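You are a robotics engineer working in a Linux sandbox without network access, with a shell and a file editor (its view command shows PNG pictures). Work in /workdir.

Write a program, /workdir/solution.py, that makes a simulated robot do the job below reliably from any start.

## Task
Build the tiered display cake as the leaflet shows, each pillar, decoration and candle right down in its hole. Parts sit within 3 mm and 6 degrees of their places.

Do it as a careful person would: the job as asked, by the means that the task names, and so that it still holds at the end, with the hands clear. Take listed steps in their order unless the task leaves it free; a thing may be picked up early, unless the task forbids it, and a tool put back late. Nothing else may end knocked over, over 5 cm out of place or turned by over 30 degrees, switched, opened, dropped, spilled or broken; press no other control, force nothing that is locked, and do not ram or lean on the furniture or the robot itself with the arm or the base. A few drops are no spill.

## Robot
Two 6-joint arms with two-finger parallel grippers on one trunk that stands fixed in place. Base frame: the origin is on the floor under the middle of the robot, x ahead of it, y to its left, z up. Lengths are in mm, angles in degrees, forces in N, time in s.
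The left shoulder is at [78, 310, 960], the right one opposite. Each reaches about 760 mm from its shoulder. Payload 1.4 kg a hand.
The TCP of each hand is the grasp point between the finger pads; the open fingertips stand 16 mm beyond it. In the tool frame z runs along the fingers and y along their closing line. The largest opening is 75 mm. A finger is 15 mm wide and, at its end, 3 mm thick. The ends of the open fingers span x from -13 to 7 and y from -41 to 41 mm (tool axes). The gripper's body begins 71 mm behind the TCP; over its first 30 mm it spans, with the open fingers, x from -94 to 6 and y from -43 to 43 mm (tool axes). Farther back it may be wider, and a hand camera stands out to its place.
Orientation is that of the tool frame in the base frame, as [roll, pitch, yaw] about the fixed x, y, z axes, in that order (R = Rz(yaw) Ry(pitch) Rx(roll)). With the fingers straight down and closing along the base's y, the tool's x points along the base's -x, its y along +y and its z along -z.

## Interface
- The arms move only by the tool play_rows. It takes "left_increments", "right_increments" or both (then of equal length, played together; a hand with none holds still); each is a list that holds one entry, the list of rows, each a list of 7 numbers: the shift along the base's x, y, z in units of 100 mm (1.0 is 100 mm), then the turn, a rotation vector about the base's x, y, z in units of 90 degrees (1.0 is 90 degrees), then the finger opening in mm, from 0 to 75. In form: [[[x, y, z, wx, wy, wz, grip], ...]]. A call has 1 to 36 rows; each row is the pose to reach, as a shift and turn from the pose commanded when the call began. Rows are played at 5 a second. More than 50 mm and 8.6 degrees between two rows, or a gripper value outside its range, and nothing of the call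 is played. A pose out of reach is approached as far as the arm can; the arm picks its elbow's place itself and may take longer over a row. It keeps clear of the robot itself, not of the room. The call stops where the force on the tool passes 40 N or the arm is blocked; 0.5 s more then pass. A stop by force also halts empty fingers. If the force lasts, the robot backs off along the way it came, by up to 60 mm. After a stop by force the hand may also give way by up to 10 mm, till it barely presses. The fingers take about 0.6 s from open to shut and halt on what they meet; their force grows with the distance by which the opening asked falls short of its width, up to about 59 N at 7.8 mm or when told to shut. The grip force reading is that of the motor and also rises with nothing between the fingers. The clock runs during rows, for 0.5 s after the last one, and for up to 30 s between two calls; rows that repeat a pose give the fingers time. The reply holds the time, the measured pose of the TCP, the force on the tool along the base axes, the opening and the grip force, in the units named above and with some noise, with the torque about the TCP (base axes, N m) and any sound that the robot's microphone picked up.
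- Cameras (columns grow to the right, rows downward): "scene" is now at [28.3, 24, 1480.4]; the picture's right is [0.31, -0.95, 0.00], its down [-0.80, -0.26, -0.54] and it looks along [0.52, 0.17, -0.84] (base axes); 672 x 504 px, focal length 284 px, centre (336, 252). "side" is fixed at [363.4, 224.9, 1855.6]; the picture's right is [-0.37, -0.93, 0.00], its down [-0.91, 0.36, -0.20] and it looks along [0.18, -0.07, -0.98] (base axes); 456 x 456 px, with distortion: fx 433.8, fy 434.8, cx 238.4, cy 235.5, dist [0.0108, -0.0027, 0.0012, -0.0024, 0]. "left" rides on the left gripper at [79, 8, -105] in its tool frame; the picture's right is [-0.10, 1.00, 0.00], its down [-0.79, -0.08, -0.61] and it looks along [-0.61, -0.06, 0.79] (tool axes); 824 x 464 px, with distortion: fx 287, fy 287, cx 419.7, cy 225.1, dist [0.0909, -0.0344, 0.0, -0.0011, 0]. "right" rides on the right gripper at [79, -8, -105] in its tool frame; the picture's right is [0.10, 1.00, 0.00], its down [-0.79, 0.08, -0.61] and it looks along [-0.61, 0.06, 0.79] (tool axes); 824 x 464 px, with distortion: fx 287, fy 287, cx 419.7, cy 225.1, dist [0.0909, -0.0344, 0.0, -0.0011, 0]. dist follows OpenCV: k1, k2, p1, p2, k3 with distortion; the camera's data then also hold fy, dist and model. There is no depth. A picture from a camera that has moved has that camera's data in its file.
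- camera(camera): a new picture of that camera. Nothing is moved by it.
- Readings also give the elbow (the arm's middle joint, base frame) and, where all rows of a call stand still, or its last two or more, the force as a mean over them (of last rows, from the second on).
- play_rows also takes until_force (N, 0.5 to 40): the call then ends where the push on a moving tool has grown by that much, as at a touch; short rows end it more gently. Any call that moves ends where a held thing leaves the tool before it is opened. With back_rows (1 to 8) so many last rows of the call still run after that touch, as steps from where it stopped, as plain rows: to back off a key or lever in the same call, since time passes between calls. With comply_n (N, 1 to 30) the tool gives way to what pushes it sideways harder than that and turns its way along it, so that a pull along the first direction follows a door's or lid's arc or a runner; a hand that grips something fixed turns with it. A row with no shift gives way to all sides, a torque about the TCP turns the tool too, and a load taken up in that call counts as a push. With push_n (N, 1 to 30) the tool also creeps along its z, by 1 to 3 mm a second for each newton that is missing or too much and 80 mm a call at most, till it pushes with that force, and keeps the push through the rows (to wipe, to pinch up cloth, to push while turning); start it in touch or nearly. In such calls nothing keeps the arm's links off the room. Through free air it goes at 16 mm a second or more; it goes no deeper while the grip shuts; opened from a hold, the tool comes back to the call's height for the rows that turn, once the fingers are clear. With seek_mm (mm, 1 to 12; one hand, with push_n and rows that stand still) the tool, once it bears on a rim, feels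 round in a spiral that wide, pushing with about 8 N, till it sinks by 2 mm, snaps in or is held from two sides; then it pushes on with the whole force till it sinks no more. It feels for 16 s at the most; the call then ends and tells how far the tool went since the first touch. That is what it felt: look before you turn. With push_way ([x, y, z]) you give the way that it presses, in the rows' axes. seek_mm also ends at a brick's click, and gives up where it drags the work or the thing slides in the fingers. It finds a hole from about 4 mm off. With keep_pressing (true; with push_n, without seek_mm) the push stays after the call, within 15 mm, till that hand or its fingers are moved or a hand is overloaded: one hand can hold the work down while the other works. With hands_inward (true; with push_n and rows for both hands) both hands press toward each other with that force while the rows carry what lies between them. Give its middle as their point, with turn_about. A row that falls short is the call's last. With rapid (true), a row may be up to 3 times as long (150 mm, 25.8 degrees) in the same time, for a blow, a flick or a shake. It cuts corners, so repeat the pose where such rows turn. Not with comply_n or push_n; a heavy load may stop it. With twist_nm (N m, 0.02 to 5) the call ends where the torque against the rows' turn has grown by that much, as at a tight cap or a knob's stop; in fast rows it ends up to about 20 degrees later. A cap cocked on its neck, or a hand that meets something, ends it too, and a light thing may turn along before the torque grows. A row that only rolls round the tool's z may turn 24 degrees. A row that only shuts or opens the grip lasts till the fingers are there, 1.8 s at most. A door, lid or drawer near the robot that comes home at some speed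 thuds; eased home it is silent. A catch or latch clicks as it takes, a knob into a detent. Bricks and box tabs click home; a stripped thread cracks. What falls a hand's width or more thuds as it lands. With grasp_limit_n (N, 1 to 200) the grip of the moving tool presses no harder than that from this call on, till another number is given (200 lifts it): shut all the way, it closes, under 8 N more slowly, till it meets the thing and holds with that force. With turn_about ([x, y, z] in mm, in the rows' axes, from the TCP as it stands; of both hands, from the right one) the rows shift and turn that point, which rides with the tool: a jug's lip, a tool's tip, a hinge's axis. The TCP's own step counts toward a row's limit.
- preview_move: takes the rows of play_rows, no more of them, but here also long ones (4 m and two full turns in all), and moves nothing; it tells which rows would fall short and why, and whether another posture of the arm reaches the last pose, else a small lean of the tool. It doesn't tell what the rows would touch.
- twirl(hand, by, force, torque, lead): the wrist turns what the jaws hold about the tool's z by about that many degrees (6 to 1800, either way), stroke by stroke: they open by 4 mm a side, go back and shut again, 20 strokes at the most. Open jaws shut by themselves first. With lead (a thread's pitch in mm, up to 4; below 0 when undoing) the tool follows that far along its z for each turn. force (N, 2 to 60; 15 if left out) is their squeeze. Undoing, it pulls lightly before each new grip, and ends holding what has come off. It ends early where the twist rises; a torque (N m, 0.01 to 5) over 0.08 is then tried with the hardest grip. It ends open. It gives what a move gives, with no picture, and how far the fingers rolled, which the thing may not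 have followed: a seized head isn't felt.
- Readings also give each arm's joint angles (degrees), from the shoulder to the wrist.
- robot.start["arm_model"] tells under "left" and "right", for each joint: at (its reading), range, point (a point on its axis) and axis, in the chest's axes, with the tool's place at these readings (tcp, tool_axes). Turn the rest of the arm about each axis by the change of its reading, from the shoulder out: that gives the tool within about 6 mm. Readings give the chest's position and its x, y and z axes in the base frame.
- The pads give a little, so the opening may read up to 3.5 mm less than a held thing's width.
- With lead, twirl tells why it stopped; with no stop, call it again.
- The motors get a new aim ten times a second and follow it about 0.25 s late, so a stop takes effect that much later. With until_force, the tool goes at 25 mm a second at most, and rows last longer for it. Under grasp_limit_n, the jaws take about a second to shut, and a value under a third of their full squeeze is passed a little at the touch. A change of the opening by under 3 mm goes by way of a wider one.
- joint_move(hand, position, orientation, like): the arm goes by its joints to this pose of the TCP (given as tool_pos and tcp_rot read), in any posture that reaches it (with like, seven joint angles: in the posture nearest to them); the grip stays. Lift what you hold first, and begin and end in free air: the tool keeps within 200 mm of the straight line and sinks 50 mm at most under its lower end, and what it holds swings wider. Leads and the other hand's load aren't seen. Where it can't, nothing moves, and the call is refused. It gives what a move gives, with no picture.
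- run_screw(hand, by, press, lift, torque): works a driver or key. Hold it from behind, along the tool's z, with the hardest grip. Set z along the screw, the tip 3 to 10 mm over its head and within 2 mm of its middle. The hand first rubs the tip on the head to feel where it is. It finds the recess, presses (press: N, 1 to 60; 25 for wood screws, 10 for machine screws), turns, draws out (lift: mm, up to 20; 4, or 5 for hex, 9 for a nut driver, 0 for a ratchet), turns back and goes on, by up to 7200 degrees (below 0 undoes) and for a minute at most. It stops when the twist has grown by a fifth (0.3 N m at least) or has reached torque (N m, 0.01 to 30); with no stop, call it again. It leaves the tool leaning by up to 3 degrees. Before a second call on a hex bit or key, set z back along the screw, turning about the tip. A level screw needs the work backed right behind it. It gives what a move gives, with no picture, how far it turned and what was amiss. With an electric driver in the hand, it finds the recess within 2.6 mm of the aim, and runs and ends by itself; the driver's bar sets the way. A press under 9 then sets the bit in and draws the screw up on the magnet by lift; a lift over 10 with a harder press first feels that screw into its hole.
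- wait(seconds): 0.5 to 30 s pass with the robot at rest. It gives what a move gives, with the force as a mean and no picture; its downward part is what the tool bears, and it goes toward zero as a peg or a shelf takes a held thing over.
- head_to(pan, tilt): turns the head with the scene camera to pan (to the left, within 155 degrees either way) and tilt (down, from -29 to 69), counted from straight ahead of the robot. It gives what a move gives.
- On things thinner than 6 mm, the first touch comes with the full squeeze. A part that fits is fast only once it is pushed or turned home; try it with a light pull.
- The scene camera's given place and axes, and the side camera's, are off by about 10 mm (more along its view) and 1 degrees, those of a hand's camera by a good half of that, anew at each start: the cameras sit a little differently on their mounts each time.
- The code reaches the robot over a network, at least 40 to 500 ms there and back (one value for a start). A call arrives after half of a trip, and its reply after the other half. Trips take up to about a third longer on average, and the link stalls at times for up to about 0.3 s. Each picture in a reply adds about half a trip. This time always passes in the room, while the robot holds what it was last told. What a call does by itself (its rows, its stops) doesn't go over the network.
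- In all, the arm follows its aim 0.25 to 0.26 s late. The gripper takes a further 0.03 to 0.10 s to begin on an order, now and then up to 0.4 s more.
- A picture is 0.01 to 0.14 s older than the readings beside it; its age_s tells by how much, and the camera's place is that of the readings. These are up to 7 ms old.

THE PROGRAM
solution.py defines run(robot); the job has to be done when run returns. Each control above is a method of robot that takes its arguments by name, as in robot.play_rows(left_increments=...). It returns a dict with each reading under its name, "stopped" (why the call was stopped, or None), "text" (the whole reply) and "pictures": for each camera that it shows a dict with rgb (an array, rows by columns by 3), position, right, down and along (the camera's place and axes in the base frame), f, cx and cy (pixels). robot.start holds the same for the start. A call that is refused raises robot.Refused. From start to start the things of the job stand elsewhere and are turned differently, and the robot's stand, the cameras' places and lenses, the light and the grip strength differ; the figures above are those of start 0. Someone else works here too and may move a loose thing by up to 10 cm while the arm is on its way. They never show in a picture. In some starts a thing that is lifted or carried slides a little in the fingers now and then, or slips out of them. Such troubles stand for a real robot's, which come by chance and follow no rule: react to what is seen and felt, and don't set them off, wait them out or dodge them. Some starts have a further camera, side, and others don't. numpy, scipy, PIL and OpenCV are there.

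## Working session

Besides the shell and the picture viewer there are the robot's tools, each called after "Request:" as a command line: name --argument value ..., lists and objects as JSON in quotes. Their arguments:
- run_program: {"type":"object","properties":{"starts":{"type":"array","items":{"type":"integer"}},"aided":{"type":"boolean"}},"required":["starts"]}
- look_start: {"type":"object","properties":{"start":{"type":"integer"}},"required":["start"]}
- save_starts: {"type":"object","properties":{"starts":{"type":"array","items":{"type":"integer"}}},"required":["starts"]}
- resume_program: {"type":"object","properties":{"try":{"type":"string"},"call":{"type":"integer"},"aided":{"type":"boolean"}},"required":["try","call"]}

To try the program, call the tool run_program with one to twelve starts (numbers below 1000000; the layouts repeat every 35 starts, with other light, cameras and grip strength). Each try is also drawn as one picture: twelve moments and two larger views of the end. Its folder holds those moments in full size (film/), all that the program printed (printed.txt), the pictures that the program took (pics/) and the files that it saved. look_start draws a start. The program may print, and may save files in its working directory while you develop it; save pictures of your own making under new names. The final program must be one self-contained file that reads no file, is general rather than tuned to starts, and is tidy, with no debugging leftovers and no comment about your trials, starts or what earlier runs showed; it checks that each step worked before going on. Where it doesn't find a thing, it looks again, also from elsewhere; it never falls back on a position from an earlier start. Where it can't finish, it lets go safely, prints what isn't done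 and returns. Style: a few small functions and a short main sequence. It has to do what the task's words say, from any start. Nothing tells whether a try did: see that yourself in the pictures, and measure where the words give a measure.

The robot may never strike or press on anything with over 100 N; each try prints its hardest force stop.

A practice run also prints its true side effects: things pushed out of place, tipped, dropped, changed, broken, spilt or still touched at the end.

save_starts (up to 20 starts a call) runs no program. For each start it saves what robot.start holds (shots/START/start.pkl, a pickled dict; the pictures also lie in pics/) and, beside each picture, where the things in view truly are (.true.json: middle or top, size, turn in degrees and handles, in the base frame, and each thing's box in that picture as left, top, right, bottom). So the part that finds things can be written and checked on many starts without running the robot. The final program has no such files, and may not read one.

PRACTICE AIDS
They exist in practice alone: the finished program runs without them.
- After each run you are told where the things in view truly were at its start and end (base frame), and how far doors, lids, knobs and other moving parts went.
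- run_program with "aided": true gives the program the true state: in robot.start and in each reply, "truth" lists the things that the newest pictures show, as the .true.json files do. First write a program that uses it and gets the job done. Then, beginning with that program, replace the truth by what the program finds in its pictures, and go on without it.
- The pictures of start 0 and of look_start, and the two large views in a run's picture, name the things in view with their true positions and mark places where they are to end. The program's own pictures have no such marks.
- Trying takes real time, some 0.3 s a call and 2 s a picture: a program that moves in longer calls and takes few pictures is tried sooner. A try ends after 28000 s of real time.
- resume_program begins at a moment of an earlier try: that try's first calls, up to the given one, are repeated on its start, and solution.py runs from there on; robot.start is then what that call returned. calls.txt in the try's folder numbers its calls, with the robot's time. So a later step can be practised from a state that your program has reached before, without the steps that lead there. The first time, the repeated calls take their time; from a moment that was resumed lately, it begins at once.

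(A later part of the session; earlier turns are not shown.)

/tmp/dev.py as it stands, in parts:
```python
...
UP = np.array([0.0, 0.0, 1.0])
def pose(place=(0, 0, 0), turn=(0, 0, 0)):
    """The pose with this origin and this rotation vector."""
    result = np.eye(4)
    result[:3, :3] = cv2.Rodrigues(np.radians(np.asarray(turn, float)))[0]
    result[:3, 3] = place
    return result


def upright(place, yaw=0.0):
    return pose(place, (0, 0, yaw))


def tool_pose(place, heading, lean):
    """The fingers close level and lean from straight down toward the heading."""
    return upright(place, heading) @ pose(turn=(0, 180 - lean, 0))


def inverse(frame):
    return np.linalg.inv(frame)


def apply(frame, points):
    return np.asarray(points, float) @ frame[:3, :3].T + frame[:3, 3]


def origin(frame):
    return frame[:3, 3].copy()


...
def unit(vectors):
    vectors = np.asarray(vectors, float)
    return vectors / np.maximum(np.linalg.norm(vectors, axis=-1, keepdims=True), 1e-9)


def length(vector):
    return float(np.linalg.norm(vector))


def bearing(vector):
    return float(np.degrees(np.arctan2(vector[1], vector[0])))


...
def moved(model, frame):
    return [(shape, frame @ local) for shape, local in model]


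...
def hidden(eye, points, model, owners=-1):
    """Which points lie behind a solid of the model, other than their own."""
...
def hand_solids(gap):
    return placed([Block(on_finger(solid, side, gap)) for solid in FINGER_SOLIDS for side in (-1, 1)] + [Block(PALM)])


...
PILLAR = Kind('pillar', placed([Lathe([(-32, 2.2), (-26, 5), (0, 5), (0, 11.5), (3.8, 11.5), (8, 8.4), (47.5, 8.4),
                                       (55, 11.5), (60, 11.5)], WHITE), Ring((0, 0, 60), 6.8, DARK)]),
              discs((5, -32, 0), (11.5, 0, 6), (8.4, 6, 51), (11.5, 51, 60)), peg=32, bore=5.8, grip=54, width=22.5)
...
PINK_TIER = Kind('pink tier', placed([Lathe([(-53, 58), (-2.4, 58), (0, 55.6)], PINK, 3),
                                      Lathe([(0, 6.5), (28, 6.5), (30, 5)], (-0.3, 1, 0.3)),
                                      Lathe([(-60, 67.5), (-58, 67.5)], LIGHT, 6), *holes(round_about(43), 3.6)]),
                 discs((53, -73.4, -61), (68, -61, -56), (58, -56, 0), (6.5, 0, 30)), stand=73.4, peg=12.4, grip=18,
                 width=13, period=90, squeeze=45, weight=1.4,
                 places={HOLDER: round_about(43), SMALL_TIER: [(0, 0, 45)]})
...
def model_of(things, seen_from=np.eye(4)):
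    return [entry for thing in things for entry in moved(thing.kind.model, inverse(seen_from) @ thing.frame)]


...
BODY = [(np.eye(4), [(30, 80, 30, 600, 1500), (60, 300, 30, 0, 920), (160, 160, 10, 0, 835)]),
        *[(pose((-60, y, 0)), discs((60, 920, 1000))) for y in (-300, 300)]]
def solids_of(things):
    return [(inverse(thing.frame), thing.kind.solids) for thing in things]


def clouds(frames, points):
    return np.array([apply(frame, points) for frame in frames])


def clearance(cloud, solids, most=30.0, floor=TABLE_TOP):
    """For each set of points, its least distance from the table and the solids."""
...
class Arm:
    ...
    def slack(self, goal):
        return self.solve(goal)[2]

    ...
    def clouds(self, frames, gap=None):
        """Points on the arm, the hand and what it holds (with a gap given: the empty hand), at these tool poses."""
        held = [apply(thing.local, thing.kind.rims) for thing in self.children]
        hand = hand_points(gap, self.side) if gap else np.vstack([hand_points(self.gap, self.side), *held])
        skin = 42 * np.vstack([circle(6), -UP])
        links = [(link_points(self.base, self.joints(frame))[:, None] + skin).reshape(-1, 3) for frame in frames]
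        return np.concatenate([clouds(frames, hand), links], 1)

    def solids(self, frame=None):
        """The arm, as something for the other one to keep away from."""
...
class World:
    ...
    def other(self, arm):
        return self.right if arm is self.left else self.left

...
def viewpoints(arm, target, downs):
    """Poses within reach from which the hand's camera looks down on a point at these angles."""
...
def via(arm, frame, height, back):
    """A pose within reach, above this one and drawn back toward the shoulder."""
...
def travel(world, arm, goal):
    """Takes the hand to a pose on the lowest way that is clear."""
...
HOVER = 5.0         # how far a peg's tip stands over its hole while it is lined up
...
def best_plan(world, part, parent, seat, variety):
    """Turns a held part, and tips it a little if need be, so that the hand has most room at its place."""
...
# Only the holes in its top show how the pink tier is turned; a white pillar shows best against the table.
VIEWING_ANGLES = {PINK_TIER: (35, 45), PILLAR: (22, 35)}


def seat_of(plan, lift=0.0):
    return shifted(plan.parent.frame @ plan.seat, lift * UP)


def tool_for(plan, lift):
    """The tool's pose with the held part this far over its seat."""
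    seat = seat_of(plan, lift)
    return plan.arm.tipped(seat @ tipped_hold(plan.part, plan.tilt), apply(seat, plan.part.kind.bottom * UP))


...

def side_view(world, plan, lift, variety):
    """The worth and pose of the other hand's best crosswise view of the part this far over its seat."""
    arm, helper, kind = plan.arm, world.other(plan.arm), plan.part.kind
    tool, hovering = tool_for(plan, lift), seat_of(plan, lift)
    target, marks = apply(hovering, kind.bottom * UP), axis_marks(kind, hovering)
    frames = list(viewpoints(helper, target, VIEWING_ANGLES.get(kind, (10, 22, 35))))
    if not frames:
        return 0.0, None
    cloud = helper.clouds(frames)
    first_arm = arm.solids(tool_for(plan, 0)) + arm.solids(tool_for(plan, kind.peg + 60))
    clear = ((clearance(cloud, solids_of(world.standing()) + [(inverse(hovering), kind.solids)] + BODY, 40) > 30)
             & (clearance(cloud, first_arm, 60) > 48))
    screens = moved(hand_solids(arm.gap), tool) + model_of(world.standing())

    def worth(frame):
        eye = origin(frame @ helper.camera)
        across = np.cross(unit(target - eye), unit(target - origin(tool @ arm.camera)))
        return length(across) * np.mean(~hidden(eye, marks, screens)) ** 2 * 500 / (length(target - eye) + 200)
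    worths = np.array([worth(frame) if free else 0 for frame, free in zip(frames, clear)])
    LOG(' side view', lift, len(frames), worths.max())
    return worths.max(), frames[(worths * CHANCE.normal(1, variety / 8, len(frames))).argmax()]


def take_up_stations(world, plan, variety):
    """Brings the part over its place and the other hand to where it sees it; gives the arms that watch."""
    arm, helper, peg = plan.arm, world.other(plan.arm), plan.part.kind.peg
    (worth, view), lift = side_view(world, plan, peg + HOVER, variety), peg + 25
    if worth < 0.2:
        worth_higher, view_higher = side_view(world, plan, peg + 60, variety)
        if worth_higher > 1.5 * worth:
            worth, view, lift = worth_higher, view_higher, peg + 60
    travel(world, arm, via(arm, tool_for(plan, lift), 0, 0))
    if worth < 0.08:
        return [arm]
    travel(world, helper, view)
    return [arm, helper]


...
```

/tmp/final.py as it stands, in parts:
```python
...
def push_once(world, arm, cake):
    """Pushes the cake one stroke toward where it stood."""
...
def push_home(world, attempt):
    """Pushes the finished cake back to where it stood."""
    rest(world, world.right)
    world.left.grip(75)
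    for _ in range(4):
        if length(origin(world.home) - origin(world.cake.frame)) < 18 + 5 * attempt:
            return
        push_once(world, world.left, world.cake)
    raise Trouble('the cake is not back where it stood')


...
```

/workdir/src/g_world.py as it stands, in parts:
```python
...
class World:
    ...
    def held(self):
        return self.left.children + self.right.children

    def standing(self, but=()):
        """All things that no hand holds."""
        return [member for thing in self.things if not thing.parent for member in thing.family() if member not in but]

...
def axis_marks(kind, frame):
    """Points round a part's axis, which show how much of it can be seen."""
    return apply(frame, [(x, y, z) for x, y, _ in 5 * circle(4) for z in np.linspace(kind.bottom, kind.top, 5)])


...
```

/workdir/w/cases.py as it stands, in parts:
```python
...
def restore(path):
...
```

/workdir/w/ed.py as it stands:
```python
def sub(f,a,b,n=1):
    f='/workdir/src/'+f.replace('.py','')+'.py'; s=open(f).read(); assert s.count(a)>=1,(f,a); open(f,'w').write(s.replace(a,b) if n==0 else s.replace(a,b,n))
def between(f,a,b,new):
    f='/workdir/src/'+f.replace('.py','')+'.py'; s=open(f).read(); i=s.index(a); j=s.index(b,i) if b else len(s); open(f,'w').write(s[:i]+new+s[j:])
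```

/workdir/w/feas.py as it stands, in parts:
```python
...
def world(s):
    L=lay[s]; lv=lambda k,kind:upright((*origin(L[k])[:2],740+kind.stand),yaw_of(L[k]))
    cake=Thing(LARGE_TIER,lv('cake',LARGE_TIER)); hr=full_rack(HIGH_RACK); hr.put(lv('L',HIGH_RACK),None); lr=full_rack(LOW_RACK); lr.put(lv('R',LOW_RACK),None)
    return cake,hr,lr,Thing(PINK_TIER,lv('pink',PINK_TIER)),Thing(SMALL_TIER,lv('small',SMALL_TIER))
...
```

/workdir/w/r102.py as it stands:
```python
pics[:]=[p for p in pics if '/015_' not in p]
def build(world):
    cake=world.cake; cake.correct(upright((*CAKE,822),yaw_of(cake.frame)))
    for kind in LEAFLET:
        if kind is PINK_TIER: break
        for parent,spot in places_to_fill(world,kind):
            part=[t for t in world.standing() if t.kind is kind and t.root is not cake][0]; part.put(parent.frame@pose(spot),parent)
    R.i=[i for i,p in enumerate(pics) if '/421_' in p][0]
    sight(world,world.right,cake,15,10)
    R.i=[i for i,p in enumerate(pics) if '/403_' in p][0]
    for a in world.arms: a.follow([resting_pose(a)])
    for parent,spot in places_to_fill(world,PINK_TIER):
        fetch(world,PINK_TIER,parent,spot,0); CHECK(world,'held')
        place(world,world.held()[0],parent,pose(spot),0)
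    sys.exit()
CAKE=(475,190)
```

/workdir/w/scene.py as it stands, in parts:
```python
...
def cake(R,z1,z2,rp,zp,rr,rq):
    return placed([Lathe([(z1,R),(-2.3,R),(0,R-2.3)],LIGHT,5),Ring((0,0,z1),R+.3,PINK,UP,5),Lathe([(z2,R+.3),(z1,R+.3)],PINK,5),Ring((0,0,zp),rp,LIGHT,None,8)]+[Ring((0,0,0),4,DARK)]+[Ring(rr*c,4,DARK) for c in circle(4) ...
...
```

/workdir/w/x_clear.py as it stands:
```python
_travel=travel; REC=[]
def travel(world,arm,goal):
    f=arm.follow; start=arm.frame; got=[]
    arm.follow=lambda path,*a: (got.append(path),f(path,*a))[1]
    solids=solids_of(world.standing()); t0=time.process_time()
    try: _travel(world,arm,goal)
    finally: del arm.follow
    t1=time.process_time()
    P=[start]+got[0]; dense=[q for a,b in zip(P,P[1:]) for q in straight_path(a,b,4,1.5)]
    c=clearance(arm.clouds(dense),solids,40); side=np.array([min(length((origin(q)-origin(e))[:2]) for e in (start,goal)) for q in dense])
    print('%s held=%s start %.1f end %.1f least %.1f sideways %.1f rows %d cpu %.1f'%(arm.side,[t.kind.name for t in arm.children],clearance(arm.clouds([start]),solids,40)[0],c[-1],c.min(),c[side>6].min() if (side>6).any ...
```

```bash
cd /workdir/w; cat > t1.py <<'EOF'
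from cases import *
import cases
W=restore('/tmp/rep/040_start102/state0039.pkl'); part=W.held()[0]
plan=best_plan(W,part,W.cake,pose((0,0,121)),0); arm,helper,kind=plan.arm,W.right,part.kind
lift=17.4; tool, hovering = tool_for(plan, lift), seat_of(plan, lift)
target, marks = apply(hovering, kind.bottom * UP), axis_marks(kind, hovering)
first_arm = arm.solids(tool_for(plan, 0)) + arm.solids(tool_for(plan, kind.peg + 60))
screens = moved(hand_solids(arm.gap), tool) + model_of(W.standing())
for turn, down, far, skew in product(range(-45, 46, 15), (22,28,35,45), (220, 280, 350, 430,500), (0, -20, 20)):
    heading = bearing(target - helper.base) + turn
    eye = apply(upright(target, heading) @ pose(turn=(0, down, 0)), (-far, 0, 0))
    frame = tool_pose(eye, heading + skew, 72 - down) @ pose(-origin(helper.camera))
    if helper.slack(frame)>10 and skew==0:
        c=helper.clouds([frame]); across = np.cross(unit(target - eye), unit(target - origin(tool @ arm.camera)))
        print(turn,down,far,skew,'slack %.0f'%helper.slack(frame),clearance(c,solids_of(W.standing())+[(inverse(hovering), kind.solids)],60),clearance(c,BODY,60),clearance(c,first_arm,90),'%.2f %.2f'%(length(across),np.mean(~hidden(eye, marks, screens))))
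print(helper.gap)
EOF
python3 t1.py
```

```text
SEATING 0 37.78095639015777 30.0 30.0
-30 22 220 0 slack 21 [1.1] [60.] [-48.12] 0.35 0.85
-30 22 280 0 slack 45 [58.09] [44.6] [-28.99] 0.35 0.85
-30 22 350 0 slack 64 [60.] [21.33] [-7.48] 0.35 0.85
-30 22 430 0 slack 73 [60.] [-11.02] [4.34] 0.35 0.85
-30 22 500 0 slack 48 [60.] [-53.39] [49.06] 0.35 0.85
-30 28 280 0 slack 11 [54.11] [54.24] [-40.32] 0.26 0.85
-30 28 350 0 slack 27 [60.] [33.07] [-27.53] 0.26 0.85
-30 28 430 0 slack 32 [60.] [2.53] [-14.05] 0.26 0.80
-15 22 220 0 slack 52 [1.1] [60.] [-41.75] 0.31 1.00
-15 22 280 0 slack 86 [58.09] [60.] [-30.77] 0.31 1.00
-15 22 350 0 slack 118 [60.] [49.93] [5.31] 0.31 1.00
-15 22 430 0 slack 142 [60.] [25.47] [56.39] 0.31 1.00
-15 22 500 0 slack 114 [60.] [-5.77] [90.] 0.31 1.00
-15 28 220 0 slack 18 [-1.24] [60.] [-42.6] 0.21 1.00
-15 28 280 0 slack 47 [54.11] [60.] [-38.79] 0.21 1.00
-15 28 350 0 slack 73 [60.] [58.25] [-16.39] 0.21 1.00
-15 28 430 0 slack 90 [60.] [40.68] [31.92] 0.21 1.00
-15 28 500 0 slack 72 [60.] [13.83] [85.46] 0.21 1.00
-15 35 350 0 slack 19 [60.] [60.] [-38.15] 0.09 1.00
-15 35 430 0 slack 30 [60.] [51.81] [1.93] 0.09 1.00
-15 35 500 0 slack 11 [60.] [33.31] [48.06] 0.09 0.95
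0 22 220 0 slack 66 [1.1] [60.] [-44.36] 0.40 0.90
0 22 280 0 slack 104 [58.09] [60.] [-30.54] 0.40 0.90
0 22 350 0 slack 142 [60.] [60.] [14.19] 0.40 0.90
0 22 430 0 slack 158 [60.] [60.] [76.23] 0.40 0.90
0 22 500 0 slack 135 [60.] [60.] [90.] 0.40 0.90
0 28 220 0 slack 30 [-1.24] [60.] [-45.68] 0.33 0.90
0 28 280 0 slack 63 [54.11] [60.] [-39.27] 0.33 0.90
0 28 350 0 slack 93 [60.] [60.] [-2.65] 0.33 0.90
0 28 430 0 slack 115 [60.] [60.] [57.26] 0.33 0.90
0 28 500 0 slack 93 [60.] [60.] [90.] 0.33 0.90
0 35 280 0 slack 14 [52.62] [60.] [-44.7] 0.26 0.90
0 35 350 0 slack 36 [60.] [60.] [-32.27] 0.26 0.85
0 35 430 0 slack 50 [60.] [60.] [34.01] 0.26 0.80
0 35 500 0 slack 35 [60.] [60.] [86.96] 0.26 0.80
15 22 220 0 slack 62 [1.1] [60.] [-46.8] 0.55 0.80
15 22 280 0 slack 97 [58.09] [60.] [-25.86] 0.55 0.80
15 22 350 0 slack 130 [60.] [60.] [16.15] 0.55 0.80
15 22 430 0 slack 151 [60.] [60.] [88.3] 0.55 0.80
15 22 500 0 slack 119 [60.] [60.] [90.] 0.55 0.80
15 28 220 0 slack 28 [-1.24] [60.] [-49.92] 0.50 0.80
15 28 280 0 slack 57 [54.11] [60.] [-40.81] 0.50 0.80
15 28 350 0 slack 84 [60.] [60.] [3.09] 0.50 0.80
15 28 430 0 slack 102 [60.] [60.] [65.51] 0.50 0.80
15 28 500 0 slack 77 [60.] [60.] [90.] 0.50 0.80
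15 35 350 0 slack 29 [60.] [60.] [-26.6] 0.45 0.75
15 35 430 0 slack 40 [60.] [60.] [41.03] 0.45 0.75
15 35 500 0 slack 19 [60.] [60.] [90.] 0.45 0.75
30 22 220 0 slack 40 [1.1] [60.] [-48.79] 0.70 0.75
30 22 280 0 slack 65 [58.09] [60.] [-19.91] 0.70 0.75
30 22 350 0 slack 86 [60.] [60.] [41.18] 0.70 0.75
30 22 430 0 slack 95 [60.] [60.] [90.] 0.70 0.75
30 22 500 0 slack 59 [60.] [60.] [90.] 0.70 0.75
30 28 280 0 slack 31 [54.11] [60.] [-27.28] 0.66 0.75
30 28 350 0 slack 47 [60.] [60.] [23.51] 0.66 0.75
30 28 430 0 slack 52 [60.] [60.] [80.48] 0.66 0.75
30 28 500 0 slack 21 [60.] [60.] [90.] 0.66 0.75
45 22 280 0 slack 11 [58.09] [60.] [10.3] 0.83 0.75
45 22 350 0 slack 14 [60.] [60.] [66.67] 0.83 0.75
75.0
```

```bash
cd /workdir/w; cat > t.py <<'EOF'
from ed import *
sub('j_place','''VIEWING_ANGLES = {PINK_TIER: (35, 45), PILLAR: (22, 35)}
''','''VIEWING_ANGLES = {PINK_TIER: (35, 45), PILLAR: (22, 35)}
USUAL_ANGLES, SPARE_ANGLES = (10, 22, 35), (20, 28)
''')
sub('j_place','def side_view(world, plan, lift, variety):','def side_view(world, plan, lift, angles, variety):')
sub('j_place','viewpoints(helper, target, VIEWING_ANGLES.get(kind, (10, 22, 35))))','viewpoints(helper, target, angles))')
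between('j_place','''    arm, helper, peg = plan.arm, world.other(plan.arm), plan.part.kind.peg
''','''    travel(world, arm, via(arm, tool_for(plan, lift), 0, 0))''','''    arm, helper, kind = plan.arm, world.other(plan.arm), plan.part.kind
    worth, view, lift = 0.0, None, kind.peg + 25
    for angles, height in product((VIEWING_ANGLES.get(kind, USUAL_ANGLES), SPARE_ANGLES), (HOVER, 60)):
        other_worth, other_view = side_view(world, plan, kind.peg + height, angles, variety)
        if other_worth > 1.5 * worth:
            worth, view, lift = other_worth, other_view, kind.peg + max(height, 25)
        if worth >= 0.2:
            break
''')
EOF
python3 t.py; cat ../src/[a-y]_*.py dev.py ../src/z_main.py > /tmp/dev.py; export OMP_NUM_THREADS=1 OPENBLAS_NUM_THREADS=1; (python3 dry.py /tmp/dev.py 32 x_clear.py; python3 dry.py /tmp/dev.py 3 x_clear.py) & (python3 dry.py /tmp/dev.py 21 x_clear.py;  python3 dry.py /tmp/dev.py 14 x_clear.py); wait; for s in 32 21 3 14; do echo $s; awk '{for(i=1;i<=NF;i++) if($i=="sideways" && $(i+1)<12) print}' /tmp/clear_$s.txt; grep "spare -" /tmp/dry$s/log.txt; done;  timeout 100 python3 replay.py 040_start102 r102.py 2>&1 | tail -1; grep -A2 "side view" /tmp/rep/040_start102/log.txt
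```

```text
Mishap: the large tier could not be drawn near
calls 431 cpu 154
Mishap: the large tier could not be drawn near
Mishap: the cake is not back where it stood
Mishap: the cake is not back where it stood
Mishap: the cake is not back where it stood
Not done: the cake is not back where it stood
calls 487 cpu 171
Mishap: the large tier could not be drawn near
calls 436 cpu 153
Mishap: the large tier could not be drawn near
Mishap: the cake is not back where it stood
Mishap: the cake is not back where it stood
Mishap: the cake is not back where it stood
Not done: the cake is not back where it stood
calls 488 cpu 161
32
  travel left [ 522.5  183.4 1007.7] tried 39 top 1101.23 spare -0.6 [14.7 17.1] 30
  travel left [ 507.8  185.1 1039.1] tried 39 top 1079.43 spare -0.1 [15.1 11.0] 27
21
left held=['candle holder'] start 14.1 end 7.5 least 6.8 sideways 10.1 rows 39 cpu 1.8 12
  travel left [ 511.9  133.2 1005.5] tried 39 top 1207.01 spare -1.2 [14.1  7.5] 39
  travel left [ 507.2  132.9 1038.6] tried 39 top 1078.59 spare -1.2 [15.1 11.1] 29
  travel right [ 462.5  168.4 1037.2] tried 39 top 1107.42 spare -0.2 [15.1 11.0] 33
3
  travel left [ 467.1  244.3 1039.2] tried 39 top 1119.32 spare -0.0 [15.1 11.0] 29
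14
left held=['candle holder'] start 14.6 end 7.5 least 6.7 sideways 9.7 rows 28 cpu 1.4 12
  travel left [ 513.5  146.4 1006.4] tried 39 top 1063.28 spare -1.2 [14.6  7.5] 28
  travel left [ 508.4  146.4 1038.7] tried 39 top 1079.88 spare -0.3 [15.1 11.1] 27
Lost: the large tier is not where it was
 side view 17.40 22 0
 side view 17.40 120 0.43
  travel left [ 470.5  200.0 1000.8] tried 14 top 1024.02 spare 1.0 [ 8.0 25.2] 24
  travel right [ 478.5    8.1 1006.3] tried 1 top 1050.00 spare 1.7 [30.0 30.0] 38
```

```bash
cd /workdir; grep -E "PUSHED|DRAWN" /tmp/dry14/log.txt | head -14; python3 w/final.py; cp -r src w/src_041; awk 'length>120' solution.py; md5sum solution.py; grep -n -A14 "^def travel" solution.py
```

```text
DRAWN [430.4 144.3 822.0] 1.00 goal [455.0 142.0 822.0]
DRAWN [472.6 140.4 822.0] 1.00 goal [455.0 142.0 822.0]
DRAWN [429.5 147.2 822.0] 1.00 goal [455.0 142.0 822.0]
DRAWN [469.7 147.9 822.0] 1.00 goal [455.0 147.2 822.0]
DRAWN [431.7 149.7 822.0] 1.00 goal [455.0 147.2 822.0]
DRAWN [470.6 145.7 822.0] 1.00 goal [455.0 147.2 822.0]
PUSHED 30.00 [540.5 168.4 822.0] 1.00 home [584.0 152.0 822.0] 1.00
PUSHED -20.00 [601.5 145.4 822.0] 1.00 home [584.0 152.0 822.0] 1.00
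PUSHED 40.00 [611.6 158.3 822.0] 1.00 home [584.0 152.0 822.0] 1.00
PUSHED -60.00 [616.3 143.8 822.0] 1.00 home [584.0 152.0 822.0] 1.00
PUSHED 35.00 [627.2 155.5 822.0] 1.00 home [584.0 152.0 822.0] 1.00
PUSHED -60.00 [632.1 140.5 822.0] 1.00 home [584.0 152.0 822.0] 1.00
PUSHED 35.00 [643.3 152.6 822.0] 1.00 home [584.0 152.0 822.0] 1.00
PUSHED -60.00 [648.4 137.1 822.0] 1.00 home [584.0 152.0 822.0] 1.00
1e06fe830bf6cb495745f371bba2edaa  solution.py
1256:def travel(world, arm, goal):
1257-    """Takes the hand to a pose on the lowest way that is clear."""
1258-    solids, low, ways = obstacles(world, arm), min(arm.frame[2, 3], goal[2, 3]), []
1259-    for rise, back in sorted(product(range(0, 390, 30), (0, 60, 130)), key=sum):
1260-        path = way_over(arm, goal, low + rise, back)
1261-        spare = spare_room(arm, path, solids)
1262-        ways.append((spare - (rise + back) / 200, spare, path))
1263-        if spare >= 0:
1264-            break
1265-    else:
1266-        _, spare, path = max(ways, key=lambda way: way[0])
1267-    if spare < -8 or clearance(arm.clouds([goal]), solids)[0] < -2 or not arm.follow(path):
1268-        raise Trouble(f'the {arm.side} hand found no free way')
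1269-
1270-
```

```bash
cd /workdir/w; cat > t.py <<'EOF'
from ed import *
sub('k_shift','''        if length(origin(world.home) - origin(world.cake.frame)) < 18 + 5 * attempt:
            return
        push_once(''','''        way = origin(world.home) - origin(world.cake.frame)
        passed = abs(bearing(way)) > 100
        if length(way) < (40 if passed else 18 + 5 * attempt):
            return
        if passed:
            break
        push_once(''')
EOF
python3 t.py; cd ..; python3 w/final.py; rm -r w/src_041; cp -r src w/src_041; python3 w/dry.py solution.py 14; md5sum solution.py
```

```text
Mishap: the large tier could not be drawn near
calls 435 cpu 123
c50b2683cc5022c5f550383c7ce70a4f  solution.py
```

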